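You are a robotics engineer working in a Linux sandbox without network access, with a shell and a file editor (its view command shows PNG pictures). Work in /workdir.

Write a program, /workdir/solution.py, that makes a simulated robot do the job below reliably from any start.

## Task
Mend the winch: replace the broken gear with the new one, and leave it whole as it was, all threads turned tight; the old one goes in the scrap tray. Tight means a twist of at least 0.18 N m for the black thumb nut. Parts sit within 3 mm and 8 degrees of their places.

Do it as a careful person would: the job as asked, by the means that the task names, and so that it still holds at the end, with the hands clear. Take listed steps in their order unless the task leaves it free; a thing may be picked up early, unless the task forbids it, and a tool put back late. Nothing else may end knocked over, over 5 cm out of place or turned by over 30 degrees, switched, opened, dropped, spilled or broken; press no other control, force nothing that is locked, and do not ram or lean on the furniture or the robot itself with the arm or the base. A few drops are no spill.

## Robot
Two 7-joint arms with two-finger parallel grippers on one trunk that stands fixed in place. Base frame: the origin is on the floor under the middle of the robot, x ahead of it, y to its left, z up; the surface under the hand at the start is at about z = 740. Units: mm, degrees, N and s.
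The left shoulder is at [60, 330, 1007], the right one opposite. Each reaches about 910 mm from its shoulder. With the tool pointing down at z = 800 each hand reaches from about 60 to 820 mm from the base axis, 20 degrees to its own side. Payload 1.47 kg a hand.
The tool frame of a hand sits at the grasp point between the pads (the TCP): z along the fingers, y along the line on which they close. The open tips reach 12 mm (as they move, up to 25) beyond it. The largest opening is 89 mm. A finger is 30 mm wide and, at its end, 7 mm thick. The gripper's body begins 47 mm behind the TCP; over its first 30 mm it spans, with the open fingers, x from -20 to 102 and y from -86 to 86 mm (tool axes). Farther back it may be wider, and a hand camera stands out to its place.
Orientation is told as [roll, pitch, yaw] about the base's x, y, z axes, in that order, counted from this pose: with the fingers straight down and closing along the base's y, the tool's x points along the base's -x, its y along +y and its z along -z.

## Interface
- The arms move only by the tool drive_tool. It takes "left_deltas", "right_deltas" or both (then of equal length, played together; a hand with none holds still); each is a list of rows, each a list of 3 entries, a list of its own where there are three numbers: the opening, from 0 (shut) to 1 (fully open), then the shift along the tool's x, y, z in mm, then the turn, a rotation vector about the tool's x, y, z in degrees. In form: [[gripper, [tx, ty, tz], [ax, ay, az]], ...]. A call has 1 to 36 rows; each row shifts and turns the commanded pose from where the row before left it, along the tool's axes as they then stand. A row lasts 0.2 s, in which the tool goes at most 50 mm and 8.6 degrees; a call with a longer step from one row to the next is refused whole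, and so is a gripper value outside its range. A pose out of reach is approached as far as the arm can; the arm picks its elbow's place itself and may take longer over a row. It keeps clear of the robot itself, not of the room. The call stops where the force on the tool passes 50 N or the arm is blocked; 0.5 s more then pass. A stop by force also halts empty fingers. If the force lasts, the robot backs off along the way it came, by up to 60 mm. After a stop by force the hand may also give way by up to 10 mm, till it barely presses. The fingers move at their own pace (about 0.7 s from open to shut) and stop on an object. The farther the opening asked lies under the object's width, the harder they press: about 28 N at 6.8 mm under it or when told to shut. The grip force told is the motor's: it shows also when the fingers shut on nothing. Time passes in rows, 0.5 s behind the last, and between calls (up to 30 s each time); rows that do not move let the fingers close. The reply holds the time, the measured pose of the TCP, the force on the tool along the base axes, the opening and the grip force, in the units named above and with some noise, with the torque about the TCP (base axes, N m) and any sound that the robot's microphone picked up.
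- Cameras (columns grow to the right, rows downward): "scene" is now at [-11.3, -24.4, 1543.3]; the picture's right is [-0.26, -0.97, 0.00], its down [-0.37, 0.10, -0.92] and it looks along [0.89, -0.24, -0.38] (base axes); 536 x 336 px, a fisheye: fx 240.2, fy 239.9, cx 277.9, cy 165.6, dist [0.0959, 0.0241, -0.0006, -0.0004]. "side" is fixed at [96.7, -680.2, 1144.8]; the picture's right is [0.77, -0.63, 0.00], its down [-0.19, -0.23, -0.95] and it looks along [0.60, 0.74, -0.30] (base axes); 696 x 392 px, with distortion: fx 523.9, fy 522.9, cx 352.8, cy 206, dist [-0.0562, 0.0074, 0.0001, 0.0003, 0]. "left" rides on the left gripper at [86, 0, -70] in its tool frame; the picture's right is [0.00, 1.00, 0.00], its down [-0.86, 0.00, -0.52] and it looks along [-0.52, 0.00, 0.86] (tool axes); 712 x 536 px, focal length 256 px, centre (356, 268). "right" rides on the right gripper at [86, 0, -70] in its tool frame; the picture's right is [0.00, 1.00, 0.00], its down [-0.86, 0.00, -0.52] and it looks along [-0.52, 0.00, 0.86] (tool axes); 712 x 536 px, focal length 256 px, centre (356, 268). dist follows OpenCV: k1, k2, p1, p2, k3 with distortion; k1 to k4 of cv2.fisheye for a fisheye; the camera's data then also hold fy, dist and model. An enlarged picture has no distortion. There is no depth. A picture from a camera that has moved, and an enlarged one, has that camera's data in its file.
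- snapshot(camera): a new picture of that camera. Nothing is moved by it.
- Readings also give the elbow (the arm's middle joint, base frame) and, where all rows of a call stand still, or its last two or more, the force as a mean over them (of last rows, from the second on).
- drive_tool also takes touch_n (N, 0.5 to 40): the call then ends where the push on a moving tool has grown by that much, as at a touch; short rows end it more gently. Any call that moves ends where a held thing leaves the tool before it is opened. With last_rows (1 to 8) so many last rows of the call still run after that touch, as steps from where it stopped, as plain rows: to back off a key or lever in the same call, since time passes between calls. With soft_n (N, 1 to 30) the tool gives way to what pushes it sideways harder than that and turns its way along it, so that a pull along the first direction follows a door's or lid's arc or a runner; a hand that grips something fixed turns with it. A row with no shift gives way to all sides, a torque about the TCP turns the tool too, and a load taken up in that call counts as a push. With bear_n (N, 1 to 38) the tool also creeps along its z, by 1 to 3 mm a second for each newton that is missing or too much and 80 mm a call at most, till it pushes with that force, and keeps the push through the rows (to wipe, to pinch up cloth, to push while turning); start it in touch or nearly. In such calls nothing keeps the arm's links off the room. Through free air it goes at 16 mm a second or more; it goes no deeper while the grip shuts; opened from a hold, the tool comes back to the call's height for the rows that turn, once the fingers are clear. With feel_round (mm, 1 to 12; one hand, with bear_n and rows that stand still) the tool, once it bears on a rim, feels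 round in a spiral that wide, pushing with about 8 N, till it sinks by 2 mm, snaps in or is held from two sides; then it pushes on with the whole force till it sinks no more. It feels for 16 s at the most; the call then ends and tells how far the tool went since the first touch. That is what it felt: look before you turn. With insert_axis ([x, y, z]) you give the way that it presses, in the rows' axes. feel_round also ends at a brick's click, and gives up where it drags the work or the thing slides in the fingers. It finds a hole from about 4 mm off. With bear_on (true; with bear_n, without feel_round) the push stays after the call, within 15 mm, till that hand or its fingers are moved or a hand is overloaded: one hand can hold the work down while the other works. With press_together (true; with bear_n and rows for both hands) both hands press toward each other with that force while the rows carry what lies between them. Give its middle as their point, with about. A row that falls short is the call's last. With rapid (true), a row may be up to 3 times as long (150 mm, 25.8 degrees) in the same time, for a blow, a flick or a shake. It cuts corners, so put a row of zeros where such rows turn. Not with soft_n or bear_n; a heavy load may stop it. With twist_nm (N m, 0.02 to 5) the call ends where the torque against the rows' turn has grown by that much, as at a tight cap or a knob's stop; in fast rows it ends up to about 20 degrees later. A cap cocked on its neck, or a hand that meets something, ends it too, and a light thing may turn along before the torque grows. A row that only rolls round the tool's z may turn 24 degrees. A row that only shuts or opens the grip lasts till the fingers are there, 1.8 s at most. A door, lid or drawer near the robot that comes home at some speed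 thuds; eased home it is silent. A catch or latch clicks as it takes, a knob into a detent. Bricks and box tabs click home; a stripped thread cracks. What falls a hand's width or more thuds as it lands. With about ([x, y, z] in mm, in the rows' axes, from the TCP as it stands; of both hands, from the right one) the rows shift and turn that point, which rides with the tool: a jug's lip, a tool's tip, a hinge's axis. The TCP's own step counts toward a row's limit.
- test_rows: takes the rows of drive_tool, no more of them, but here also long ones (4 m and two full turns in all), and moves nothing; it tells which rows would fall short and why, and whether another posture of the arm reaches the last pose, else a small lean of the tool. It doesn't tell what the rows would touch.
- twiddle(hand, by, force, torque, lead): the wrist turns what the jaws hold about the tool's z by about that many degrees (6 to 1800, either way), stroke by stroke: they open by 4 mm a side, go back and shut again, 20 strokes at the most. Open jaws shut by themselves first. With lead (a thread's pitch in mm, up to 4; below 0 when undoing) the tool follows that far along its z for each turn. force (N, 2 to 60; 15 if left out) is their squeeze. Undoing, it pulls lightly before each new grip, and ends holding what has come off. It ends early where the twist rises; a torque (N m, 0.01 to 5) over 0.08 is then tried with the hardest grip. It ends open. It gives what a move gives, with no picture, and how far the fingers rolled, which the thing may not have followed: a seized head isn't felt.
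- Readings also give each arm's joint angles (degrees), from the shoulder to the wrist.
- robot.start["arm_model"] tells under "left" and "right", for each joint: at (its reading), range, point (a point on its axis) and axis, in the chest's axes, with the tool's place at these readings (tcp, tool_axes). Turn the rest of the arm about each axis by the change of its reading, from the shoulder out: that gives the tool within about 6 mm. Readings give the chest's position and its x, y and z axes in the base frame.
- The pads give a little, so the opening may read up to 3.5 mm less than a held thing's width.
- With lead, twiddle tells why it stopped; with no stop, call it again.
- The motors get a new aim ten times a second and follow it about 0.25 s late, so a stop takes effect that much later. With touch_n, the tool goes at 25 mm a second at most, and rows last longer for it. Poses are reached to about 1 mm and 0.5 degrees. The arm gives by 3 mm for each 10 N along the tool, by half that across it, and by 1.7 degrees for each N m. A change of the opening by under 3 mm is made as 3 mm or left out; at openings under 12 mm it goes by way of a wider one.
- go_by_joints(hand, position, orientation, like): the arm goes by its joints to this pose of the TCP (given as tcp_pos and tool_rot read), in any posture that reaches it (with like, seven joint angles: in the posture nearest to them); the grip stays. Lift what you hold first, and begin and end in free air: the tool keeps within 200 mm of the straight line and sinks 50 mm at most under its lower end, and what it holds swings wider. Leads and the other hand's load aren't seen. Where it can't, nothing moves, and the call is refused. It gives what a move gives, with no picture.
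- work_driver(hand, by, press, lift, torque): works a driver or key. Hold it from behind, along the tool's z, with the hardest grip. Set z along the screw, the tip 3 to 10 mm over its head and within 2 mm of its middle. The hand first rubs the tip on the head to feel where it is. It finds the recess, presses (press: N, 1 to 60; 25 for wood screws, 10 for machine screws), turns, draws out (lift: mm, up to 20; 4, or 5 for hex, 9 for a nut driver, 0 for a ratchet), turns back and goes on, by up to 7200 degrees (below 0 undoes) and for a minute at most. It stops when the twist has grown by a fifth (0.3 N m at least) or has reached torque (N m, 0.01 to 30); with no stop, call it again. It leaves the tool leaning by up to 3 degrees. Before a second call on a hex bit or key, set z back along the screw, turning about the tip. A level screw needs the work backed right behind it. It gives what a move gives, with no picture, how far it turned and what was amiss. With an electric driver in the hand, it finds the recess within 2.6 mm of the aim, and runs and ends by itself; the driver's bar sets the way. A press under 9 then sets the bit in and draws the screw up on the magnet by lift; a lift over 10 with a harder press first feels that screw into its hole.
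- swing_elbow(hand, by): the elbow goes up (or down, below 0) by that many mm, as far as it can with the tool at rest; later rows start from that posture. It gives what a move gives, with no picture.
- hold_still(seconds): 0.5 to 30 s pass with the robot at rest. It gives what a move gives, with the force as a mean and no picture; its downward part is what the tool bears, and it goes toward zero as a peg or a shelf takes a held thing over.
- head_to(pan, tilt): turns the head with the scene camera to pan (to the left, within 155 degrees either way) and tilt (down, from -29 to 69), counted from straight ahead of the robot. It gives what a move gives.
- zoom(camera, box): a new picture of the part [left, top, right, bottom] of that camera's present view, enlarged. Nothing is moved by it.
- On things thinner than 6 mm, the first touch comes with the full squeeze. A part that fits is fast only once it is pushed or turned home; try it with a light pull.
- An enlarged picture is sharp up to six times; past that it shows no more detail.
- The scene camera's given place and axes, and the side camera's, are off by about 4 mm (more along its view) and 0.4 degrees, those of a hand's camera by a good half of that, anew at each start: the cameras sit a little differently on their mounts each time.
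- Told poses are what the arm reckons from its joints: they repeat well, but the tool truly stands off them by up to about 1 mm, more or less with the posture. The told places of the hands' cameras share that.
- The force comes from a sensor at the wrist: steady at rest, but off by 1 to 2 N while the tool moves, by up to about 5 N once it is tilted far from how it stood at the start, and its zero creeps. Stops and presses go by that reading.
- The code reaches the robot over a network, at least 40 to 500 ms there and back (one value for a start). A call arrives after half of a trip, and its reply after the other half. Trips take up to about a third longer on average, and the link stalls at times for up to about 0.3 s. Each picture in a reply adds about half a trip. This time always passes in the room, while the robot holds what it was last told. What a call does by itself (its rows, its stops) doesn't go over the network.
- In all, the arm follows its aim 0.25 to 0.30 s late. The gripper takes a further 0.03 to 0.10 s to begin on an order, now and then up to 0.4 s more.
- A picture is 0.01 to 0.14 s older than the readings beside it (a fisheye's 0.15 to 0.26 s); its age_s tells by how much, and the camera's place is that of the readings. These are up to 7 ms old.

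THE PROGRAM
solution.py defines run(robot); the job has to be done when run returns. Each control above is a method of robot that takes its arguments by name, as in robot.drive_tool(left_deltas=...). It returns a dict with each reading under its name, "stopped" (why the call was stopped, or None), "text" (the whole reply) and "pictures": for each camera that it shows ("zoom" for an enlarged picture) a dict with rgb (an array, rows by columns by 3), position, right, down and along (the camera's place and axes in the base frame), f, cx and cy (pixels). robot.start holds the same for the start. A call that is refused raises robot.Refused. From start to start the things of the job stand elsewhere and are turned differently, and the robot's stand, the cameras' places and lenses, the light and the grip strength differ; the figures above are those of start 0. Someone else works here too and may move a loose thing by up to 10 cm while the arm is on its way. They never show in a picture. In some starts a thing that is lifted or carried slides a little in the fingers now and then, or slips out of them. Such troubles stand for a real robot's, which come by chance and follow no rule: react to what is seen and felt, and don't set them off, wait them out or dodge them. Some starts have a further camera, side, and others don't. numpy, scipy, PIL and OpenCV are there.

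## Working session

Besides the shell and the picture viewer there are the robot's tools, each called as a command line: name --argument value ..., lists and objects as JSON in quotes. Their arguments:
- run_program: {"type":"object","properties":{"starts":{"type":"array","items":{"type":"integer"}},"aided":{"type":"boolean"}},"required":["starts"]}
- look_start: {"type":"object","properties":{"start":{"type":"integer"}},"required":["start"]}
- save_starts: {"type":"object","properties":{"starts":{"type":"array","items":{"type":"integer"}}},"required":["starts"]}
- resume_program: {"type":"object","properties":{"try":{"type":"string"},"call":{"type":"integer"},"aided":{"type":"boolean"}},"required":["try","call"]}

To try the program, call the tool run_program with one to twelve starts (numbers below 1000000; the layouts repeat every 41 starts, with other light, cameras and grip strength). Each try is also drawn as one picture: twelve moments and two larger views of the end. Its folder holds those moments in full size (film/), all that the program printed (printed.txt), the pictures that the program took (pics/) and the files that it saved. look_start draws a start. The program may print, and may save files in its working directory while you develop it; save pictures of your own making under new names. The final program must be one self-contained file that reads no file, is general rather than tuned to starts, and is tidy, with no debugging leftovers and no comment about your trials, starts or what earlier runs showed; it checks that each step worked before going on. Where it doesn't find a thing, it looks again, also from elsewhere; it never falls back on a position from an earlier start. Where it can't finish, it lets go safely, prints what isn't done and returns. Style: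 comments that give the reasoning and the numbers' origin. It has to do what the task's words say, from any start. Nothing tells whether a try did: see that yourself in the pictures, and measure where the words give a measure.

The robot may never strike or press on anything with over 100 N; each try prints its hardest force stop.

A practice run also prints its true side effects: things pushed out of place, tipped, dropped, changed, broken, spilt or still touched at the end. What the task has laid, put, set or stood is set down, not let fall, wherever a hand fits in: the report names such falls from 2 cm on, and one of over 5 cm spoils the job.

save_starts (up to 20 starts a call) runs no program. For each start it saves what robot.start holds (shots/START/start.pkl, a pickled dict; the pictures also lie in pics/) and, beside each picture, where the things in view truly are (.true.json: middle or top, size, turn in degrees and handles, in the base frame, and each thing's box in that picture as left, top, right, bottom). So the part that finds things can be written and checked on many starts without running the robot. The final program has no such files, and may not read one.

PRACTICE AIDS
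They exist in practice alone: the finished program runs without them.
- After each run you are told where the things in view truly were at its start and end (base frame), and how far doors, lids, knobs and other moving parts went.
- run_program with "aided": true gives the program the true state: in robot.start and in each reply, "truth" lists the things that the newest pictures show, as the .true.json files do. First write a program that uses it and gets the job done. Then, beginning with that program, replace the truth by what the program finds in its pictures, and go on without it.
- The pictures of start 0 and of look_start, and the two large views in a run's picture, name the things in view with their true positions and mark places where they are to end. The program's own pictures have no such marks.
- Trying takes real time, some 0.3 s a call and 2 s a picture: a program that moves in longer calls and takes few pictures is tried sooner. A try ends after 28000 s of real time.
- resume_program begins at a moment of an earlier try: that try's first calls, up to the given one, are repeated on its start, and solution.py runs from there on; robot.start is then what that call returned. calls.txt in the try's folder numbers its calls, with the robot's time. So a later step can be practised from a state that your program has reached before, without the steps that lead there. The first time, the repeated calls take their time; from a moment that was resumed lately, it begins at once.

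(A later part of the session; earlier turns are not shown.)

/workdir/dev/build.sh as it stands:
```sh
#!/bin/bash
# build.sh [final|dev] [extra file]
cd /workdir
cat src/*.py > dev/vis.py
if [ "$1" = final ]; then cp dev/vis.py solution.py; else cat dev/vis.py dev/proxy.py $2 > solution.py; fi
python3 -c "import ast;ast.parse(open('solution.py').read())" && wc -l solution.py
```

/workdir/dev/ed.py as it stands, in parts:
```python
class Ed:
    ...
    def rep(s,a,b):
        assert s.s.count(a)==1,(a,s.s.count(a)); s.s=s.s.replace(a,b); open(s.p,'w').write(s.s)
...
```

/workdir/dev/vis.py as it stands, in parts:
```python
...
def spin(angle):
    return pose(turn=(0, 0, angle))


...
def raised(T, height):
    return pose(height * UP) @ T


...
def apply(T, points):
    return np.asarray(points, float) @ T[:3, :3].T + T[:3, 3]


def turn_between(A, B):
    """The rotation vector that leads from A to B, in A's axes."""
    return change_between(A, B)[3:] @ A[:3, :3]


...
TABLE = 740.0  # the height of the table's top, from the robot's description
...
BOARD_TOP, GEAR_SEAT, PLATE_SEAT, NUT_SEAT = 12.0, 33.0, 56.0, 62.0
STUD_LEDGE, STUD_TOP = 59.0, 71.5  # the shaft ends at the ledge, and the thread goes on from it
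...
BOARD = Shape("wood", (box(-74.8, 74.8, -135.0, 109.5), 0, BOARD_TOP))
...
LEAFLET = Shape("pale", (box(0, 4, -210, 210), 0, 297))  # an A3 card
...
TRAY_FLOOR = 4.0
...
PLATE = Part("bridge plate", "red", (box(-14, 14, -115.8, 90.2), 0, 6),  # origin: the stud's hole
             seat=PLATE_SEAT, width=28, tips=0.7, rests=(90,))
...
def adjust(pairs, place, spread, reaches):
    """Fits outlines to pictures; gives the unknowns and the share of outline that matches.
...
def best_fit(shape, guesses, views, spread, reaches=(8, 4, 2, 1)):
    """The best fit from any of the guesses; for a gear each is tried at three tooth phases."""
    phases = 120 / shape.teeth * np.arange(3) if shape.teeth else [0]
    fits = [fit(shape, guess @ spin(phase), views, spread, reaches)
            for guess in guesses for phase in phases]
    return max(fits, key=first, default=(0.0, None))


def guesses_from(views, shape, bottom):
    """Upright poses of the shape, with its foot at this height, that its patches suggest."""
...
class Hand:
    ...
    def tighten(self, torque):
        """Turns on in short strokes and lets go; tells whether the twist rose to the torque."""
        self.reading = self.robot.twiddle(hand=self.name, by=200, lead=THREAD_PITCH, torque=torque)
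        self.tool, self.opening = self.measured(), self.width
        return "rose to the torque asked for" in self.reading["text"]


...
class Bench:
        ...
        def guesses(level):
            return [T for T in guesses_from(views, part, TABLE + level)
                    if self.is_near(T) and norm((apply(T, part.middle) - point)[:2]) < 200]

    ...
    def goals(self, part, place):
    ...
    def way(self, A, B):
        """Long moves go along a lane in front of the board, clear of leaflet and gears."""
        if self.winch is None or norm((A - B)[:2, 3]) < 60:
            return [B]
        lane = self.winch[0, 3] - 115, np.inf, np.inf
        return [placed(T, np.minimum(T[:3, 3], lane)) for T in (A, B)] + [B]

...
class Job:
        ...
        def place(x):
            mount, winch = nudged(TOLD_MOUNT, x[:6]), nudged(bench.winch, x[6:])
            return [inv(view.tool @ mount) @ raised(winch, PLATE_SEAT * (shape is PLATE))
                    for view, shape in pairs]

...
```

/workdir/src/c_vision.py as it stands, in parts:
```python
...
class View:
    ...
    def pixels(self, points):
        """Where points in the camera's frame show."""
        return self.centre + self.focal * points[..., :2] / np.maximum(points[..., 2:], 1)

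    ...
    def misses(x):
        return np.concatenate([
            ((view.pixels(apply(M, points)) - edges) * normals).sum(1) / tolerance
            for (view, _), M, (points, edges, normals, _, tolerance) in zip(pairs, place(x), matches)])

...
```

```bash
cd /workdir; ls runs; grep -rl -i "crack" runs --include=*.txt | head; cat dev/proxy.py; cat dev/x_torque.py; cat dev/rs.sh; awk 'length>100{print FILENAME": "FNR": "length}' src/*.py
```

```text
003_start0
004_start0
005_start0
006_start0
007_start0
007_start1
007_start13
007_start2
007_start26
007_start9
008_start1
009_start13
010_start13
011_start0
012_start0
013_start0
013_start1
013_start5
014_start13
014_start16
014_start18
014_start19
014_start2
014_start22
014_start23
014_start26
014_start27
014_start3
014_start8
014_start9
015_start10
015_start11
015_start12
015_start14
015_start15
015_start17
015_start20
015_start21
015_start24
015_start4
015_start6
015_start7
016_start0
016_start1
016_start2
017_start25
017_start28
017_start29
017_start41
017_start42
017_start43
017_start44
017_start45
017_start46
017_start47
017_start48
017_start49
018_start0
018_start13
018_start2
018_start23
018_start5
018_start9
019_start51
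019_start52
019_start53
019_start54
019_start55
019_start56
019_start57
019_start58
019_start59
019_start60
019_start61
019_start62
020_start63
020_start64
020_start65
020_start66
020_start67
020_start68
020_start69
020_start70
020_start82
020_start83
020_start84
020_start85
021_start86
021_start87
022_start88
022_start89
022_start90


# ======================= DEV ONLY =======================
import time as _time, pickle as _pickle, traceback as _tb, sys as _sys
np.set_printoptions(precision=2, suppress=True, linewidth=220)
_log = None; _truth = {}; _t = [0.0]; _ncall = [0]
def LOG(*a):
    print('%6.1f' % _t[0], *a, file=_log); _log.flush()
def _p(T):
    return 'None' if T is None else '%s yaw %.1f tilt %.1f' % (T[:3, 3], heading(T[:3, 0]), tilt(T))
class _Proxy:
    def __init__(s, r): s._r = r; s.start = r.start; s.Refused = r.Refused
    def __getattr__(s, name):
        def call(**k):
            o = getattr(s._r, name)(**k); _ncall[0] += 1
            _t[0] = o.get('time_s', _t[0])
            for t in o.get('truth', []): _truth[t['name']] = t
            o.pop('truth', None)
            if name in ('snapshot', 'zoom'):
                LOG('   #%d' % _ncall[0], name, k.get('camera')); return o
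            h = k.get('hand') or ('left' if 'left_deltas' in k else 'right')
            opts = {a: (np.round(b, 2).tolist() if isinstance(b, list) else b) for a, b in k.items() if 'deltas' not in a and a != 'hand'}
            extra = [l[:110].replace("the force on the tool changed by as much as was asked", 'TOUCH') for l in o['text'].split('\n') if not l.startswith(('left', 'right', 'chest', 'head', 'time_s', 'stops so'))]
            LOG('   #%d' % _ncall[0], h[0], name[:5], len(k.get(h + '_deltas', [])), opts or '', o[h + '_tcp_pos'], o[h + '_tool_rot'], 'F', o[h + '_ft_force'], 'Tz', o[h + '_ft_torque'][2], 'w', o[h + '_grip_width'], 'q7', o[h + '_joint angles'][6], 'el', np.round(o[h + '_elbow']).astype(int).tolist(), extra or '')
            return o
        return call
_NAMES = {NUT: 'black thumb nut', PLATE: 'red bridge plate', OLD_GEAR: 'broken gear', NEW_GEAR: 'new gear', TRAY: 'scrap tray', DRUM: 'winch drum', PINION: 'motor pinion', BOARD: 'board', LEAFLET: 'leaflet'}
def _tr(shape):
    t = _truth.get(_NAMES.get(shape)); return '' if t is None else 'TRUE %s yaw %s tilt %s z %s' % (t.get('centre'), t['yaw'], t.get('tilt'), t.get('foot_top_z'))
_best_fit, _fit, _depth = best_fit, fit, [0]
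def best_fit(shape, guesses, views, spread, reaches=(8, 4, 2, 1)):
    _depth[0] += 1; r = _best_fit(shape, guesses, views, spread, reaches); _depth[0] -= 1
    if _sys._getframe(1).f_code.co_name != 'see_on_table' or r[0] > 0.45:
        LOG('  FIT', _sys._getframe(1).f_code.co_name, _NAMES[shape], 'n', len(guesses), 'share %.2f' % r[0], _p(r[1]), '' if len(guesses) != 1 else 'moved %s' % change_between(guesses[0], r[1]), _tr(shape))
    return r
def fit(shape, guess, views, spread, reaches=(8, 4, 2, 1)):
    r = _fit(shape, guess, views, spread, reaches)
    if not _depth[0]: LOG('  FIT', _NAMES[shape], 'share %.2f' % r[0], _p(r[1]))
    return r
def _trace(cls, name):
    f = getattr(cls, name)
    def g(self, *a, **k):
        show = lambda x: getattr(x, 'name', None) or (_p(x) if isinstance(x, np.ndarray) and x.shape == (4, 4) else _NAMES.get(x) if isinstance(x, Shape) else x if isinstance(x, (str, float, int, bool, np.floating, np.bool_, np.ndarray)) else [show(y) for y in x] if isinstance(x, (list, tuple)) and len(x) < 4 else '.')
        LOG('>', name, *map(show, a)); t0 = _time.process_time()
        try: r = f(self, *a, **k)
        except Exception as e:
            if not getattr(e, '_seen', 0): LOG('!!!', name, repr(e)); e._seen = 1
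            raise
        if r is not None: LOG('<', name, show(r), 'cpu %.1f' % (_time.process_time() - t0))
        if name == 'calibrate': LOG('   mount', change_between(TOLD_MOUNT, a[0].mount), 'winch', _p(self.bench.winch))
        if name == 'see_mesh': LOG('   mesh %.2f' % self.mesh)
        return r
    setattr(cls, name, g)
for _n in 'calibrate seek seek_tray approach carry line_up lower release set_down put_on sink comes_away unscrew start_thread screw_tight move let_go park tip_up take drag'.split():
    if hasattr(Job, _n): _trace(Job, _n)
for _n in 'plan plan_drag see_anywhere see_mesh see_on_table'.split(): _trace(Bench, _n)
_run = run
def run(robot):
    global _log
    _log = open('log.txt', 'w')
    for t in robot.start.get('truth', []): _truth[t['name']] = t
    try: _run(_Proxy(robot))
    except Exception:
        _tb.print_exc(file=_log); _tb.print_exc(file=_sys.stdout)
    LOG('END'); print('robot time', _t[0]); _log.close()
_tighten = Hand.tighten
def _t2(self, torque):
    ok = _tighten(self, torque)
    LOG('TIGHTEN', ok, self.reading['text'][:600])
    self.grip(0); self.grip(0)
    # probe: turn on slowly and log the torque, then back
    z0 = self.robot.hold_still(seconds=1)[self.name + '_ft_torque'][2]
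    for way, n in ((1, 8), (-1, 30)):
        for i in range(n):
            self.follow([self.tool @ spin(way * 0.5)] * 3)
            r = self.reading
            LOG('PROBE', way, i, 'Tz %.3f' % (r[self.name + '_ft_torque'][2] - z0), r[self.name + '_tool_rot'][2])
        self.open(); self.look(False); LOG('NUT', _tr(NUT)); self.grip(0); self.grip(0)
        z0 = self.robot.hold_still(seconds=1)[self.name + '_ft_torque'][2]
    return ok
Hand.tighten = _t2
#!/bin/bash
# rs.sh prefix : short report for runs
for d in /workdir/runs/$1_start*; do echo "== $(basename $d)"; grep -h '!!!\|Traceback\|Error\|leant\|sound\|blocked' $d/log.txt | sed 's/ F \[.*el \[[^]]*\]//' | cut -c1-220; done
src/c_vision.py: 142: 103
src/c_vision.py: 150: 102
src/e_bench.py: 37: 101
src/e_bench.py: 61: 101
src/e_bench.py: 79: 101
src/e_bench.py: 121: 101
src/e_bench.py: 128: 105
src/e_bench.py: 158: 104
src/f_job.py: 51: 102
src/f_job.py: 89: 106
src/f_job.py: 98: 103
src/f_job.py: 99: 101
src/f_job.py: 164: 102
src/f_job.py: 222: 104
```

```bash
cd /workdir; grep -rh -i "twiddle" runs/02[012]*/log.txt runs/02[012]*/*/log.txt 2>/dev/null | cut -c1-420 | head -20; cat dev/stats.py
```

```text
import re,sys,glob,collections,numpy as np
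S=collections.defaultdict(list); low=collections.defaultdict(list); ev=collections.Counter(); el=[]
for pre in sys.argv[1:]:
  for d in sorted(glob.glob('/workdir/runs/%s_start*'%pre)):
    name=d.split('/')[-1]; cur=''; best=None; ymax=0
    for l in open(d+'/log.txt'):
        m=re.search(r'> move (.*)',l)
        if m: cur=m[1].strip()
        m=re.search(r'FIT (\w+) (.*?) n \d+ share ([\d.]+)',l)
        if m and m[1]!='see_anywhere': S[m[1],m[2]].append((float(m[3]),name))
        m=re.search(r'FIT board share ([\d.]+)',l)
        if m: S['see_winch','board'].append((float(m[1]),name))
        m=re.search(r'< lower (\S+)',l)
        if m: low[cur].append(round(float(m[1]),1))
        if 'feel_round' in l: ev['feel_round',cur]+=1
        if '< sink False' in l or '< start_thread False' in l or '< screw_tight False' in l or '< calibrate False' in l or '< see_on_table False' in l or '< see_anywhere False' in l: print(name,cur,l.strip()[:60])
        m=re.search(r'#\d+ l .* el \[(.*?)\]',l)
        if m: ymax=max(ymax,int(m[1].split(',')[1]))
        m=re.search(r'F \[(.*?)\]',l)
        if m and np.linalg.norm(np.array(m[1].split(','),float))>9: print(name,'FORCE',re.sub(r' q7.*','',l.strip())[:170])
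        if 'fingers rolled' in l: ev[re.sub(r"'fingers rolled: \S+', ",'',l[l.index("['fingers"):].strip())]+=1
    el.append(ymax)
for k,v in sorted(S.items()):
    v.sort(); print(k,len(v),'median %.2f'%v[len(v)//2][0],' '.join('%.2f(%s)'%(a,b.replace('_start','/')) for a,b in v[:4]))
for k,v in low.items(): print(k,sorted(v))
for k,v in ev.items(): print(k,v)
print('left elbow ymax',el)
```

```bash
cd /workdir/dev; cat ed.py; cp -r ../src ../src_v3; python3 - <<'EOF'
from ed import Ed
e=Ed('c_vision')
e.rep('''        return np.concatenate([
            ((view.pixels(apply(M, points)) - edges) * normals).sum(1) / tolerance
            for (view, _), M, (points, edges, normals, _, tolerance) in zip(pairs, place(x), matches)])
''','''        each = zip(pairs, place(x), matches)
        return np.concatenate([((view.pixels(apply(M, points)) - edges) * normals).sum(1) / slack
                               for (view, _), M, (points, edges, normals, _, slack) in each])
''')
e.rep('''        slopes = np.column_stack([(misses(x + 0.01 * e) - miss) / 0.01 for e in np.eye(len(x))[free]])
''','''        slopes = np.column_stack([misses(x + 0.01 * e) - miss for e in np.eye(len(x))[free]]) / 0.01
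''')
EOF
cd ..; diff src_v3/c_vision.py src/c_vision.py
```

```text
class Ed:
    def __init__(s,name): s.p='/workdir/src/'+name+'.py'; s.s=open(s.p).read()
    def rep(s,a,b):
        assert s.s.count(a)==1,(a,s.s.count(a)); s.s=s.s.replace(a,b); open(s.p,'w').write(s.s)
    def between(s,a,b,new):
        i=s.s.index(a); j=s.s.index(b,i); s.s=s.s[:i]+new+s.s[j:]; open(s.p,'w').write(s.s)
140,142c140,142
<         return np.concatenate([
<             ((view.pixels(apply(M, points)) - edges) * normals).sum(1) / tolerance
<             for (view, _), M, (points, edges, normals, _, tolerance) in zip(pairs, place(x), matches)])
---
>         each = zip(pairs, place(x), matches)
>         return np.concatenate([((view.pixels(apply(M, points)) - edges) * normals).sum(1) / slack
>                                for (view, _), M, (points, edges, normals, _, slack) in each])
150c150
<         slopes = np.column_stack([(misses(x + 0.01 * e) - miss) / 0.01 for e in np.eye(len(x))[free]])
---
>         slopes = np.column_stack([misses(x + 0.01 * e) - miss for e in np.eye(len(x))[free]]) / 0.01
```

```bash
cd /workdir/dev; python3 - <<'EOF'
from ed import Ed
e=Ed('e_bench')
e.rep('''"""Whether T is in the winch's part of the table; the next table has red and green things."""''',
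      '''"""Whether T is in the winch's part of the table; the next has red and green things too."""''')
e.rep('''"""The room between the points and each obstacle, less 2 mm sideways for what isn't exact."""''',
      '''"""The room between the points and each obstacle, less 2 mm sideways for errors of sight."""''')
e.rep('''        share, T = best_fit(LEAFLET, guesses, views, (80, 120, 0, 0, 0, 15), (80, 60, 40, 20, 10, 5))
''','''        spread = (80, 120, 0, 0, 0, 15)
        share, T = best_fit(LEAFLET, guesses, views, spread, (80, 60, 40, 20, 10, 5))
''')
e.rep('''                    share, T = best_fit(part, starts, views, (10, 10, 4, 0, 0, 20), (12, 8, 4, 2, 1))
''','''                    share, T = best_fit(part, starts, views, spread, (12, 8, 4, 2, 1))
''')
e.rep('''in any way."""
        for level in (0, TRAY_FLOOR, BOARD_TOP):
''','''in any way."""
        spread = (10, 10, 4, 0, 0, 20)
        for level in (0, TRAY_FLOOR, BOARD_TOP):
''')
e.rep('''        starts = [T for level in (0, BOARD_TOP, GEAR_SEAT, PLATE_SEAT, STUD_TOP) for T in guesses(level)]
''','''        levels = 0, BOARD_TOP, GEAR_SEAT, PLATE_SEAT, STUD_TOP
        starts = [T for level in levels for T in guesses(level)]
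''')
e.rep('''        vote = 0j
''','''        vote, spread = 0j, (0.3, 0.3, 0.3, 0, 0, 8)
''')
e.rep('''views, (0.3, 0.3, 0.3, 0, 0, 8), (3, 2, 1))''','''views, spread, (3, 2, 1))''')
e=Ed('f_job')
e.rep('''"""Straight up till the open fingers are off the part, then on to where the camera sees it."""''',
      '''"""Straight up till the open fingers are off the part, then on till the camera sees it."""''')
e.rep('''        x, share = adjust(pairs, place, (3, 3, 3, 0.3, 0.3, 0.3, 10, 10, 0, 0, 0, 3), (15, 8, 4, 2, 1, 1))
''','''        mount_spread, winch_spread = (3, 3, 3, 0.3, 0.3, 0.3), (10, 10, 0, 0, 0, 3)
        x, share = adjust(pairs, place, mount_spread + winch_spread, (15, 8, 4, 2, 1, 1))
''')
e.rep('''            guesses = [raised(T, -PLATE_SEAT) for T in guesses_from([view], PLATE, TABLE + PLATE_SEAT)]
            share, winch = best_fit(BOARD, guesses, [view], (30, 30, 0, 0, 0, 10), (30, 15, 8, 4, 2))
''','''            plates = guesses_from([view], PLATE, TABLE + PLATE_SEAT)  # the red is easiest to spot
            share, winch = best_fit(BOARD, [raised(T, -PLATE_SEAT) for T in plates], [view],
                                    (30, 30, 0, 0, 0, 10), (30, 15, 8, 4, 2))
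''')
e.rep('''            # A round part is gripped at the planned wind, however its teeth are found to stand.
            return (T @ spin(turn_between(T @ hold, grasp) @ hold[2, :3]) if part.round else T) @ hold
''','''            if part.round:  # it is gripped at the planned wind, however its teeth stand
                T = T @ spin(turn_between(T @ hold, grasp) @ hold[2, :3])
            return T @ hold
''')
e.rep('''        goal = min(bench.goals(part, place), key=lambda T: norm(turn_between(hand.tool, T @ hand.hold)))
''','''        now = hand.tool @ inv(hand.hold)
        goal = min(bench.goals(part, place), key=lambda T: norm(turn_between(now, T)))
''')
e.rep('''        # 0.18 N m is asked for. The pads slip at about 0.45, and sooner if the grip is weak.
        tight = hand.tighten(0.3) or hand.tighten(0.24)
''','''        # 0.18 N m is asked for, and the reading is noisy. The pads slip at about 0.45, and
        # sooner if the grip is weak.
        tight = hand.tighten(0.33) or hand.tighten(0.25)
''')
EOF
cd ..; awk 'length>100{print FILENAME": "FNR": "length}' src/*.py; dev/build.sh dev; python3 -m pyflakes dev/vis.py 2>&1 | head
```

```text
1479 solution.py
python3.13: No module named pyflakes
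```

run_program --starts '[91,92,93,94,95,96,97,98,99,100,101,102]' --aided true

```text
start 91: the program ran to its end; ended at 415 s after 255 calls; force stops 0; side effects: none; picture: runs/023_start91/film.png
truly, at the start (base frame, mm): motor pinion middle [646.0, -60.0, 784.0], turned -90.0 degrees; winch drum middle [646.0, -155.0, 784.0], turned -90.0 degrees; new gear middle [487.0, 22.0, 751.0], turned 21.0 degrees; red bridge plate middle [646.0, -113.0, 799.0], turned -90.0 degrees; black thumb nut middle [646.0, -100.0, 808.0], turned -90.0 degrees; broken gear middle [648.0, -100.0, 784.0], turned -90.0 degrees; scrap top [626.0, -390.0, 744.0], turned -90.0 degrees; scrap tray middle [626.0, -390.0, 755.0], turned -90.0 degrees; winch leaflet middle [879.0, -231.0, 873.0], turned -92.0 degrees
truly, at the end (base frame, mm): motor pinion middle [646.0, -60.0, 784.0], turned -90.0 degrees; winch drum middle [646.0, -155.0, 784.0], turned -90.0 degrees; new gear middle [646.0, -100.0, 784.0], turned -54.0 degrees; red bridge plate middle [646.0, -112.0, 799.0], turned -90.0 degrees; black thumb nut middle [646.0, -100.0, 808.0], turned -121.0 degrees; broken gear middle [627.0, -390.0, 755.0], turned -48.0 degrees; scrap top [626.0, -390.0, 744.0], turned -90.0 degrees; scrap tray middle [626.0, -390.0, 755.0], turned -90.0 degrees
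Done: find the winch, the new gear and the scrap tray.
Done: take the thumb nut off.
Done: take the bridge plate off.
Done: put the broken gear in the scrap tray.
Done: fit the new gear.
Done: put the bridge plate back.
Done: put the thumb nut back.
Done: turn the thumb nut tight.
Done: take the hands clear.
robot time 414.8

start 92: the program ran to its end; ended at 515 s after 279 calls; force stops 0; side effects: none; picture: runs/023_start92/film.png
truly, at the start (base frame, mm): motor pinion middle [646.0, 40.0, 784.0], turned -90.0 degrees; winch drum middle [646.0, -55.0, 784.0], turned -90.0 degrees; new gear middle [702.0, 188.0, 751.0], turned 100.0 degrees; red bridge plate middle [646.0, -13.0, 799.0], turned -90.0 degrees; black thumb nut middle [646.0, 0.0, 808.0], turned -90.0 degrees; broken gear middle [648.0, 0.0, 784.0], turned -90.0 degrees; scrap top [626.0, -290.0, 744.0], turned -90.0 degrees
truly, at the end (base frame, mm): motor pinion middle [646.0, 40.0, 784.0], turned -90.0 degrees; winch drum middle [646.0, -55.0, 784.0], turned -90.0 degrees; new gear middle [646.0, 0.0, 784.0], turned 72.0 degrees; red bridge plate middle [646.0, -12.0, 799.0], turned -90.0 degrees; black thumb nut middle [646.0, 0.0, 808.0], turned 121.0 degrees; broken gear middle [630.0, -290.0, 755.0], turned -38.0 degrees; scrap top [626.0, -290.0, 744.0], turned -90.0 degrees; scrap tray middle [626.0, -290.0, 755.0], turned -90.0 degrees
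Done: find the winch, the new gear and the scrap tray.
Done: take the thumb nut off.
Trying again: the bridge plate has left the fingers.
Done: take the bridge plate off.
Done: put the broken gear in the scrap tray.
Trying again: the new gear has left the fingers.
Done: fit the new gear.
Done: put the bridge plate back.
Done: put the thumb nut back.
Done: turn the thumb nut tight.
Done: take the hands clear.
robot time 514.9

start 93: the program ran to its end; ended at 546 s after 297 calls; force stops 0; side effects: none; picture: runs/023_start93/film.png
truly, at the start (base frame, mm): motor pinion middle [696.0, 91.0, 784.0], turned -90.0 degrees; winch drum middle [696.0, -5.0, 784.0], turned -90.0 degrees; new gear middle [483.0, 157.0, 751.0], turned 158.0 degrees; red bridge plate middle [696.0, 37.0, 799.0], turned -90.0 degrees; black thumb nut middle [696.0, 50.0, 808.0], turned -90.0 degrees; broken gear middle [698.0, 50.0, 784.0], turned -90.0 degrees; scrap top [676.0, -240.0, 744.0], turned -90.0 degrees; scrap tray middle [676.0, -240.0, 755.0], turned -90.0 degrees
truly, at the end (base frame, mm): motor pinion middle [696.0, 91.0, 784.0], turned -90.0 degrees; winch drum middle [696.0, -5.0, 784.0], turned -90.0 degrees; new gear middle [696.0, 51.0, 784.0], turned -144.0 degrees; red bridge plate middle [696.0, 37.0, 799.0], turned -90.0 degrees; black thumb nut middle [696.0, 50.0, 808.0], turned -55.0 degrees; broken gear middle [678.0, -239.0, 755.0], turned -50.0 degrees; scrap top [676.0, -240.0, 744.0], turned -90.0 degrees; scrap tray middle [676.0, -240.0, 755.0], turned -90.0 degrees
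Done: find the winch, the new gear and the scrap tray.
Trying again: the thumb nut has left the fingers.
Done: take the thumb nut off.
Done: take the bridge plate off.
Done: put the broken gear in the scrap tray.
Done: fit the new gear.
Trying again: the bridge plate has left the fingers.
Done: put the bridge plate back.
Trying again: the thumb nut has left the fingers.
Done: put the thumb nut back.
Done: turn the thumb nut tight.
Done: take the hands clear.
robot time 546.3

start 94: the program ran to its end; ended at 534 s after 320 calls; force stops 0; side effects: none; picture: runs/023_start94/film.png
truly, at the start (base frame, mm): motor pinion middle [646.0, -9.0, 784.0], turned -90.0 degrees; winch drum middle [646.0, -105.0, 784.0], turned -90.0 degrees; new gear middle [602.0, 259.0, 751.0], turned 87.0 degrees; red bridge plate middle [646.0, -63.0, 799.0], turned -90.0 degrees; black thumb nut middle [646.0, -50.0, 808.0], turned -90.0 degrees; broken gear middle [648.0, -50.0, 784.0], turned -90.0 degrees; scrap top [626.0, -340.0, 744.0], turned -90.0 degrees; scrap tray middle [626.0, -340.0, 755.0], turned -90.0 degrees
truly, at the end (base frame, mm): motor pinion middle [646.0, -9.0, 784.0], turned -90.0 degrees; winch drum middle [646.0, -105.0, 784.0], turned -90.0 degrees; new gear middle [646.0, -49.0, 784.0], turned -35.0 degrees; red bridge plate middle [647.0, -63.0, 799.0], turned -90.0 degrees; black thumb nut middle [646.0, -50.0, 808.0], turned 113.0 degrees; broken gear middle [628.0, -341.0, 755.0], turned -56.0 degrees; scrap top [626.0, -340.0, 744.0], turned -90.0 degrees; scrap tray middle [626.0, -340.0, 755.0], turned -90.0 degrees
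Done: find the winch, the new gear and the scrap tray.
Done: take the thumb nut off.
Done: take the bridge plate off.
Done: put the broken gear in the scrap tray.
Trying again: the new gear has left the fingers.
Trying again: the new gear has left the fingers.
Done: fit the new gear.
Trying again: the bridge plate has left the fingers.
Done: put the bridge plate back.
Done: put the thumb nut back.
Done: turn the thumb nut tight.
Done: take the hands clear.
robot time 533.9

start 95: the program ran to its end; ended at 483 s after 267 calls; force stops 0; side effects: none; picture: runs/023_start95/film.png
truly, at the start (base frame, mm): motor pinion middle [696.0, 140.0, 784.0], turned -90.0 degrees; winch drum middle [696.0, 45.0, 784.0], turned -90.0 degrees; new gear middle [522.0, 200.0, 751.0], turned -59.0 degrees; red bridge plate middle [696.0, 87.0, 799.0], turned -90.0 degrees; black thumb nut middle [696.0, 100.0, 808.0], turned -90.0 degrees; broken gear middle [698.0, 100.0, 784.0], turned -90.0 degrees; scrap top [676.0, -190.0, 744.0], turned -90.0 degrees; scrap tray middle [676.0, -190.0, 755.0], turned -90.0 degrees
truly, at the end (base frame, mm): motor pinion middle [696.0, 140.0, 784.0], turned -90.0 degrees; winch drum middle [696.0, 45.0, 784.0], turned -90.0 degrees; new gear middle [696.0, 100.0, 784.0], turned 0.0 degrees; red bridge plate middle [696.0, 87.0, 799.0], turned -90.0 degrees; black thumb nut middle [696.0, 100.0, 808.0], turned 111.0 degrees; broken gear middle [677.0, -190.0, 755.0], turned -40.0 degrees; scrap top [676.0, -190.0, 744.0], turned -90.0 degrees; green plug middle [487.0, -581.0, 746.0], turned 90.0 degrees
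Done: find the winch, the new gear and the scrap tray.
Done: take the thumb nut off.
Done: take the bridge plate off.
Done: put the broken gear in the scrap tray.
Done: fit the new gear.
Done: put the bridge plate back.
Done: put the thumb nut back.
Done: turn the thumb nut tight.
Done: take the hands clear.
robot time 483.1

start 96: the program ran to its end; ended at 456 s after 260 calls; force stops 0; side effects: none; picture: runs/023_start96/film.png
truly, at the start (base frame, mm): motor pinion middle [646.0, -9.0, 784.0], turned -90.0 degrees; winch drum middle [646.0, -105.0, 784.0], turned -90.0 degrees; new gear middle [453.0, 22.0, 751.0], turned 142.0 degrees; red bridge plate middle [646.0, -63.0, 799.0], turned -90.0 degrees; black thumb nut middle [646.0, -50.0, 808.0], turned -90.0 degrees; broken gear middle [648.0, -50.0, 784.0], turned -90.0 degrees; scrap top [626.0, -340.0, 744.0], turned -90.0 degrees; scrap tray middle [626.0, -340.0, 755.0], turned -90.0 degrees
truly, at the end (base frame, mm): motor pinion middle [646.0, -9.0, 784.0], turned -90.0 degrees; winch drum middle [646.0, -105.0, 784.0], turned -90.0 degrees; new gear middle [646.0, -50.0, 784.0], turned 54.0 degrees; red bridge plate middle [646.0, -62.0, 799.0], turned -90.0 degrees; black thumb nut middle [646.0, -50.0, 808.0], turned 112.0 degrees; broken gear middle [628.0, -339.0, 755.0], turned -50.0 degrees; scrap top [626.0, -340.0, 744.0], turned -90.0 degrees; scrap tray middle [626.0, -340.0, 755.0], turned -90.0 degrees
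Done: find the winch, the new gear and the scrap tray.
Done: take the thumb nut off.
Done: take the bridge plate off.
Done: put the broken gear in the scrap tray.
Done: fit the new gear.
Done: put the bridge plate back.
Done: put the thumb nut back.
Done: turn the thumb nut tight.
Done: take the hands clear.
robot time 455.4

start 97: the program ran to its end; ended at 472 s after 276 calls; force stops 0; side effects: none; picture: runs/023_start97/film.png
truly, at the start (base frame, mm): motor pinion middle [596.0, 91.0, 784.0], turned -90.0 degrees; winch drum middle [596.0, -5.0, 784.0], turned -90.0 degrees; new gear middle [584.0, 296.0, 751.0], turned -104.0 degrees; red bridge plate middle [596.0, 37.0, 799.0], turned -90.0 degrees; black thumb nut middle [596.0, 50.0, 808.0], turned -90.0 degrees; broken gear middle [598.0, 50.0, 784.0], turned -90.0 degrees; scrap top [576.0, -240.0, 744.0], turned -90.0 degrees; scrap tray middle [576.0, -240.0, 755.0], turned -90.0 degrees
truly, at the end (base frame, mm): motor pinion middle [596.0, 91.0, 784.0], turned -90.0 degrees; winch drum middle [596.0, -5.0, 784.0], turned -90.0 degrees; new gear middle [596.0, 50.0, 784.0], turned -18.0 degrees; red bridge plate middle [596.0, 37.0, 799.0], turned -90.0 degrees; black thumb nut middle [596.0, 50.0, 808.0], turned -121.0 degrees; broken gear middle [579.0, -240.0, 755.0], turned -30.0 degrees; scrap top [576.0, -240.0, 744.0], turned -90.0 degrees; scrap tray middle [576.0, -240.0, 755.0], turned -90.0 degrees
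Done: find the winch, the new gear and the scrap tray.
Done: take the thumb nut off.
Done: take the bridge plate off.
Done: put the broken gear in the scrap tray.
Trying again: the new gear has left the fingers.
Done: fit the new gear.
Done: put the bridge plate back.
Done: put the thumb nut back.
Done: turn the thumb nut tight.
Done: take the hands clear.
robot time 471.6

start 98: the program ran to its end; ended at 489 s after 259 calls; force stops 0; side effects: none; picture: runs/023_start98/film.png
truly, at the start (base frame, mm): motor pinion middle [646.0, -9.0, 784.0], turned -90.0 degrees; winch drum middle [646.0, -105.0, 784.0], turned -90.0 degrees; new gear middle [681.0, 202.0, 751.0], turned 2.0 degrees; red bridge plate middle [646.0, -63.0, 799.0], turned -90.0 degrees; black thumb nut middle [646.0, -50.0, 808.0], turned -90.0 degrees; broken gear middle [648.0, -50.0, 784.0], turned -90.0 degrees; scrap top [626.0, -340.0, 744.0], turned -90.0 degrees; scrap tray middle [626.0, -340.0, 755.0], turned -90.0 degrees
truly, at the end (base frame, mm): motor pinion middle [646.0, -9.0, 784.0], turned -90.0 degrees; winch drum middle [646.0, -105.0, 784.0], turned -90.0 degrees; new gear middle [646.0, -50.0, 784.0], turned 55.0 degrees; red bridge plate middle [647.0, -62.0, 799.0], turned -90.0 degrees; black thumb nut middle [646.0, -50.0, 808.0], turned 107.0 degrees; broken gear middle [628.0, -339.0, 755.0], turned -48.0 degrees; scrap top [626.0, -340.0, 744.0], turned -90.0 degrees; scrap tray middle [626.0, -340.0, 755.0], turned -90.0 degrees
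Done: find the winch, the new gear and the scrap tray.
Done: take the thumb nut off.
Done: take the bridge plate off.
Done: put the broken gear in the scrap tray.
Done: fit the new gear.
Done: put the bridge plate back.
Done: put the thumb nut back.
Done: turn the thumb nut tight.
Done: take the hands clear.
robot time 488.9

start 99: the program ran to its end; ended at 462 s after 266 calls; force stops 0; side effects: none; picture: runs/023_start99/film.png
truly, at the start (base frame, mm): motor pinion middle [596.0, -9.0, 784.0], turned -90.0 degrees; winch drum middle [596.0, -105.0, 784.0], turned -90.0 degrees; new gear middle [400.0, 54.0, 751.0], turned 16.0 degrees; red bridge plate middle [596.0, -63.0, 799.0], turned -90.0 degrees; black thumb nut middle [596.0, -50.0, 808.0], turned -90.0 degrees; broken gear middle [598.0, -50.0, 784.0], turned -90.0 degrees; scrap top [576.0, -340.0, 744.0], turned -90.0 degrees; scrap tray middle [576.0, -340.0, 755.0], turned -90.0 degrees
truly, at the end (base frame, mm): motor pinion middle [596.0, -9.0, 784.0], turned -90.0 degrees; winch drum middle [596.0, -105.0, 784.0], turned -90.0 degrees; new gear middle [596.0, -50.0, 784.0], turned 109.0 degrees; red bridge plate middle [596.0, -62.0, 799.0], turned -90.0 degrees; black thumb nut middle [596.0, -50.0, 808.0], turned 110.0 degrees; broken gear middle [579.0, -341.0, 755.0], turned -39.0 degrees; scrap top [576.0, -340.0, 744.0], turned -90.0 degrees; scrap tray middle [576.0, -340.0, 755.0], turned -90.0 degrees
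Done: find the winch, the new gear and the scrap tray.
Done: take the thumb nut off.
Done: take the bridge plate off.
Done: put the broken gear in the scrap tray.
Done: fit the new gear.
Done: put the bridge plate back.
Done: put the thumb nut back.
Done: turn the thumb nut tight.
Done: take the hands clear.
robot time 461.8

start 100: the program ran to its end; ended at 430 s after 262 calls; force stops 0; side effects: none; picture: runs/023_start100/film.png
truly, at the start (base frame, mm): motor pinion middle [696.0, -9.0, 784.0], turned -90.0 degrees; winch drum middle [696.0, -105.0, 784.0], turned -90.0 degrees; new gear middle [565.0, 262.0, 751.0], turned -119.0 degrees; red bridge plate middle [696.0, -63.0, 799.0], turned -90.0 degrees; black thumb nut middle [696.0, -50.0, 808.0], turned -90.0 degrees; broken gear middle [698.0, -50.0, 784.0], turned -90.0 degrees; scrap top [676.0, -340.0, 744.0], turned -90.0 degrees; scrap tray middle [676.0, -340.0, 755.0], turned -90.0 degrees
truly, at the end (base frame, mm): motor pinion middle [696.0, -9.0, 784.0], turned -88.0 degrees; winch drum middle [696.0, -105.0, 784.0], turned -90.0 degrees; new gear middle [696.0, -50.0, 784.0], turned -57.0 degrees; red bridge plate middle [696.0, -63.0, 799.0], turned -90.0 degrees; black thumb nut middle [696.0, -50.0, 808.0], turned 116.0 degrees; broken gear middle [678.0, -340.0, 755.0], turned -50.0 degrees; scrap top [676.0, -340.0, 744.0], turned -90.0 degrees; scrap tray middle [676.0, -340.0, 755.0], turned -90.0 degrees
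Done: find the winch, the new gear and the scrap tray.
Done: take the thumb nut off.
Done: take the bridge plate off.
Done: put the broken gear in the scrap tray.
Done: fit the new gear.
Done: put the bridge plate back.
Done: put the thumb nut back.
Done: turn the thumb nut tight.
Done: take the hands clear.
robot time 430.0

start 101: the program ran to its end; ended at 816 s after 433 calls; force stops 0; side effects: none; picture: runs/023_start101/film.png
truly, at the start (base frame, mm): motor pinion middle [596.0, 41.0, 784.0], turned -90.0 degrees; winch drum middle [596.0, -55.0, 784.0], turned -90.0 degrees; new gear middle [351.0, 264.0, 751.0], turned -82.0 degrees; red bridge plate middle [596.0, -13.0, 799.0], turned -90.0 degrees; black thumb nut middle [596.0, 0.0, 808.0], turned -90.0 degrees; broken gear middle [598.0, 0.0, 784.0], turned -90.0 degrees; scrap top [576.0, -290.0, 744.0], turned -90.0 degrees; scrap tray middle [576.0, -290.0, 755.0], turned -90.0 degrees
truly, at the end (base frame, mm): motor pinion middle [596.0, 41.0, 784.0], turned -90.0 degrees; winch drum middle [596.0, -55.0, 784.0], turned -90.0 degrees; new gear middle [596.0, 0.0, 784.0], turned -17.0 degrees; red bridge plate middle [596.0, -12.0, 799.0], turned -90.0 degrees; black thumb nut middle [596.0, 0.0, 808.0], turned -174.0 degrees; broken gear middle [579.0, -291.0, 755.0], turned -38.0 degrees; scrap top [576.0, -290.0, 744.0], turned -90.0 degrees; scrap tray middle [576.0, -290.0, 755.0], turned -90.0 degrees
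Done: find the winch, the new gear and the scrap tray.
Done: take the thumb nut off.
Done: take the bridge plate off.
Done: put the broken gear in the scrap tray.
Done: fit the new gear.
Trying again: the bridge plate has left the fingers.
Trying again: the bridge plate has left the fingers.
Trying again: the bridge plate has left the fingers.
Done: put the bridge plate back.
Trying again: the thumb nut has left the fingers.
Done: put the thumb nut back.
Done: turn the thumb nut tight.
Done: take the hands clear.
robot time 815.9

start 102: the program ran to its end; ended at 442 s after 260 calls; force stops 0; side effects: none; picture: runs/023_start102/film.png
truly, at the start (base frame, mm): motor pinion middle [596.0, -9.0, 784.0], turned -90.0 degrees; winch drum middle [596.0, -105.0, 784.0], turned -90.0 degrees; new gear middle [616.0, 182.0, 751.0], turned 143.0 degrees; red bridge plate middle [596.0, -63.0, 799.0], turned -90.0 degrees; black thumb nut middle [596.0, -50.0, 808.0], turned -90.0 degrees; broken gear middle [598.0, -50.0, 784.0], turned -90.0 degrees; scrap top [576.0, -340.0, 744.0], turned -90.0 degrees; scrap tray middle [576.0, -340.0, 755.0], turned -90.0 degrees
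truly, at the end (base frame, mm): motor pinion middle [596.0, -9.0, 784.0], turned -90.0 degrees; winch drum middle [596.0, -105.0, 784.0], turned -90.0 degrees; new gear middle [596.0, -50.0, 784.0], turned -144.0 degrees; red bridge plate middle [596.0, -62.0, 799.0], turned -90.0 degrees; black thumb nut middle [596.0, -50.0, 808.0], turned 120.0 degrees; broken gear middle [578.0, -341.0, 755.0], turned -38.0 degrees; scrap top [576.0, -340.0, 744.0], turned -90.0 degrees; scrap tray middle [576.0, -340.0, 755.0], turned -90.0 degrees
Done: find the winch, the new gear and the scrap tray.
Done: take the thumb nut off.
Done: take the bridge plate off.
Done: put the broken gear in the scrap tray.
Done: fit the new gear.
Done: put the bridge plate back.
Done: put the thumb nut back.
Done: turn the thumb nut tight.
Done: take the hands clear.
robot time 441.6
```

```bash
cd /workdir; python3 dev/stats.py 023 | cut -c1-260; dev/rs.sh 023 | cut -c1-200 | head -60; grep -h "twidd" runs/023_start*/log.txt | sed 's/ \[[-0-9., ]*\] \[[-0-9., ]*\] F/ F/' | sed 's/q7.*el \[[^]]*\]//' | cut -c1-260
```

```text
('leaning_fits', 'black thumb nut') 24 median 1.00 0.77(023/101) 0.80(023/101) 0.80(023/101) 0.80(023/101)
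('leaning_fits', 'new gear') 16 median 0.78 0.70(023/94) 0.70(023/94) 0.71(023/92) 0.71(023/92)
('leaning_fits', 'red bridge plate') 32 median 1.00 0.83(023/101) 0.83(023/101) 0.83(023/101) 0.83(023/101)
('line_up', 'black thumb nut') 35 median 1.00 0.95(023/95) 0.96(023/91) 0.97(023/100) 0.97(023/102)
('line_up', 'broken gear') 12 median 0.86 0.74(023/94) 0.82(023/93) 0.82(023/96) 0.83(023/102)
('line_up', 'new gear') 24 median 0.96 0.89(023/96) 0.90(023/91) 0.91(023/96) 0.93(023/91)
('line_up', 'red bridge plate') 35 median 0.99 0.94(023/100) 0.94(023/100) 0.94(023/102) 0.95(023/94)
('resting_fits', 'black thumb nut') 198 median 0.27 0.00(023/101) 0.00(023/101) 0.00(023/93) 0.00(023/93)
('resting_fits', 'new gear') 24 median 0.71 0.35(023/94) 0.37(023/97) 0.38(023/92) 0.38(023/94)
('resting_fits', 'red bridge plate') 34 median 0.53 0.10(023/101) 0.11(023/101) 0.13(023/101) 0.17(023/101)
('see_again', 'black thumb nut') 91 median 0.98 0.75(023/100) 0.81(023/100) 0.83(023/96) 0.84(023/99)
('see_again', 'broken gear') 24 median 0.67 0.44(023/95) 0.52(023/95) 0.53(023/94) 0.59(023/102)
('see_again', 'new gear') 44 median 0.87 0.66(023/96) 0.72(023/92) 0.74(023/94) 0.75(023/91)
('see_again', 'red bridge plate') 81 median 0.99 0.79(023/95) 0.80(023/100) 0.80(023/93) 0.81(023/96)
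('see_leaflet', 'leaflet') 12 median 0.93 0.82(023/97) 0.83(023/99) 0.84(023/102) 0.84(023/91)
('see_mesh', 'motor pinion') 24 median 0.00 0.00(023/101) 0.00(023/101) 0.00(023/102) 0.00(023/102)
('see_mesh', 'winch drum') 24 median 0.94 0.09(023/91) 0.11(023/92) 0.22(023/94) 0.23(023/96)
('see_on_table', 'new gear') 24 median 0.82 0.70(023/101) 0.78(023/97) 0.78(023/99) 0.79(023/96)
('see_on_table', 'scrap tray') 160 median 0.84 0.45(023/93) 0.45(023/99) 0.46(023/92) 0.46(023/92)
('see_winch', 'board') 234 median 0.83 0.33(023/94) 0.53(023/95) 0.54(023/101) 0.54(023/96)
('survey', 'board') 12 median 0.77 0.63(023/93) 0.68(023/97) 0.70(023/91) 0.71(023/92)
thumb nut table [-0.7, -0.5, -0.4, -0.2, -0.2, -0.1, 0.1, 0.2, 0.5, 0.6, 0.6]
bridge plate table [-1.3, -0.7, -0.6, -0.6, -0.6, -0.5, -0.4, -0.4, -0.3, -0.2, 0.0]
broken gear tray [0.4, 0.5, 0.6, 0.6, 0.7, 0.7, 0.7, 0.8, 0.9, 1.1, 1.2, 1.3]
new gear winch [-0.5, -0.4, -0.3, -0.2, -0.0, -0.0, -0.0, 0.1, 0.1, 0.1, 0.2, 0.2, 25.8, 25.8, 25.9, 26.0, 26.4, 37.9]
bridge plate winch [-1.4, -0.7, -0.5, -0.5, -0.4, -0.4, -0.4, -0.4, -0.2, -0.2, -0.1, -0.0]
thumb nut winch [-1.1, -0.8, -0.7, -0.7, -0.7, -0.6, -0.5, -0.5, -0.2, -0.2, -0.1, 0.2, 1.6, 2.2, 3.2]
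('feel_round', 'new gear winch') 6
['strokes: 2', 'stopped: the twist at the wrist rose to the torque asked for'] 12
('feel_round', 'thumb nut winch') 1
left elbow ymax [395, 407, 414, 353, 400, 408, 381, 426, 382, 406, 394, 403]
== 023_start100
== 023_start101
 323.2 !!! carry Mishap('the bridge plate has left the fingers')
 395.6 !!! carry Mishap('the bridge plate has left the fingers')
 427.9 !!! carry Mishap('the bridge plate has left the fingers')
 500.2 !!! carry Mishap('the thumb nut has left the fingers')
== 023_start102
== 023_start91
== 023_start92
 178.8 !!! carry Mishap('the bridge plate has left the fingers')
 257.4 !!! carry Mishap('the new gear has left the fingers')
== 023_start93
 157.6 !!! carry Mishap('the thumb nut has left the fingers')
 308.8 !!! carry Mishap('the bridge plate has left the fingers')
 372.5 !!! carry Mishap('the thumb nut has left the fingers')
== 023_start94
 233.4 !!! carry Mishap('the new gear has left the fingers')
 267.8 !!! carry Mishap('the new gear has left the fingers')
 339.8 !!! carry Mishap('the bridge plate has left the fingers')
== 023_start95
== 023_start96
== 023_start97
 232.8 !!! carry Mishap('the new gear has left the fingers')
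== 023_start98
== 023_start99
 421.3    #256 r twidd 0 {'by': 200, 'lead': 1.0, 'torque': 0.33} F [0.6, 0.8, 0.2] Tz 0.0 w 39.2  ['fingers rolled: 30.0', 'strokes: 2', 'stopped: the twist at the wrist rose to the torque asked for']
 804.0    #427 r twidd 0 {'by': 200, 'lead': 1.0, 'torque': 0.33} F [0.2, 0.3, 0.0] Tz 0.03 w 39.2  ['fingers rolled: 55.0', 'strokes: 2', 'stopped: the twist at the wrist rose to the torque asked for']
 431.7    #254 r twidd 0 {'by': 200, 'lead': 1.0, 'torque': 0.33} F [0.1, -0.2, 0.2] Tz -0.01 w 39.1  ['fingers rolled: 57.0', 'strokes: 2', 'stopped: the twist at the wrist rose to the torque asked for']
 405.3    #249 r twidd 0 {'by': 200, 'lead': 1.0, 'torque': 0.33} F [0.0, -0.3, 0.2] Tz 0.0 w 39.2  ['fingers rolled: 1.0', 'strokes: 2', 'stopped: the twist at the wrist rose to the torque asked for']
 505.3    #273 r twidd 0 {'by': 200, 'lead': 1.0, 'torque': 0.33} F [0.1, -0.2, -0.4] Tz 0.01 w 39.1  ['fingers rolled: 31.0', 'strokes: 2', 'stopped: the twist at the wrist rose to the torque asked for']
 536.2    #291 l twidd 0 {'by': 200, 'lead': 1.0, 'torque': 0.33} F [-0.4, -0.2, 0.2] Tz 0.0 w 38.9  ['fingers rolled: 1.0', 'strokes: 2', 'stopped: the twist at the wrist rose to the torque asked for']
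 524.9    #314 r twidd 0 {'by': 200, 'lead': 1.0, 'torque': 0.33} F [-0.8, -0.3, -0.3] Tz -0.02 w 39.5  ['fingers rolled: 30.0', 'strokes: 2', 'stopped: the twist at the wrist rose to the torque asked for']
 473.5    #261 l twidd 0 {'by': 200, 'lead': 1.0, 'torque': 0.33} F [-0.1, -0.2, 0.1] Tz -0.01 w 39.2  ['fingers rolled: 54.0', 'strokes: 2', 'stopped: the twist at the wrist rose to the torque asked for']
 445.8    #254 r twidd 0 {'by': 200, 'lead': 1.0, 'torque': 0.33} F [0.4, 0.0, -0.3] Tz -0.01 w 39.2  ['fingers rolled: 31.0', 'strokes: 2', 'stopped: the twist at the wrist rose to the torque asked for']
 462.8    #270 l twidd 0 {'by': 200, 'lead': 1.0, 'torque': 0.33} F [-0.1, 0.3, -0.7] Tz -0.01 w 39.0  ['fingers rolled: 36.0', 'strokes: 2', 'stopped: the twist at the wrist rose to the torque asked for']
 478.5    #253 r twidd 0 {'by': 200, 'lead': 1.0, 'torque': 0.33} F [-0.4, -0.2, 0.0] Tz 0.0 w 39.4  ['fingers rolled: 40.0', 'strokes: 2', 'stopped: the twist at the wrist rose to the torque asked for']
 451.4    #260 r twidd 0 {'by': 200, 'lead': 1.0, 'torque': 0.33} F [0.4, 0.2, -0.4] Tz -0.01 w 39.2  ['fingers rolled: 66.0', 'strokes: 2', 'stopped: the twist at the wrist rose to the torque asked for']
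```

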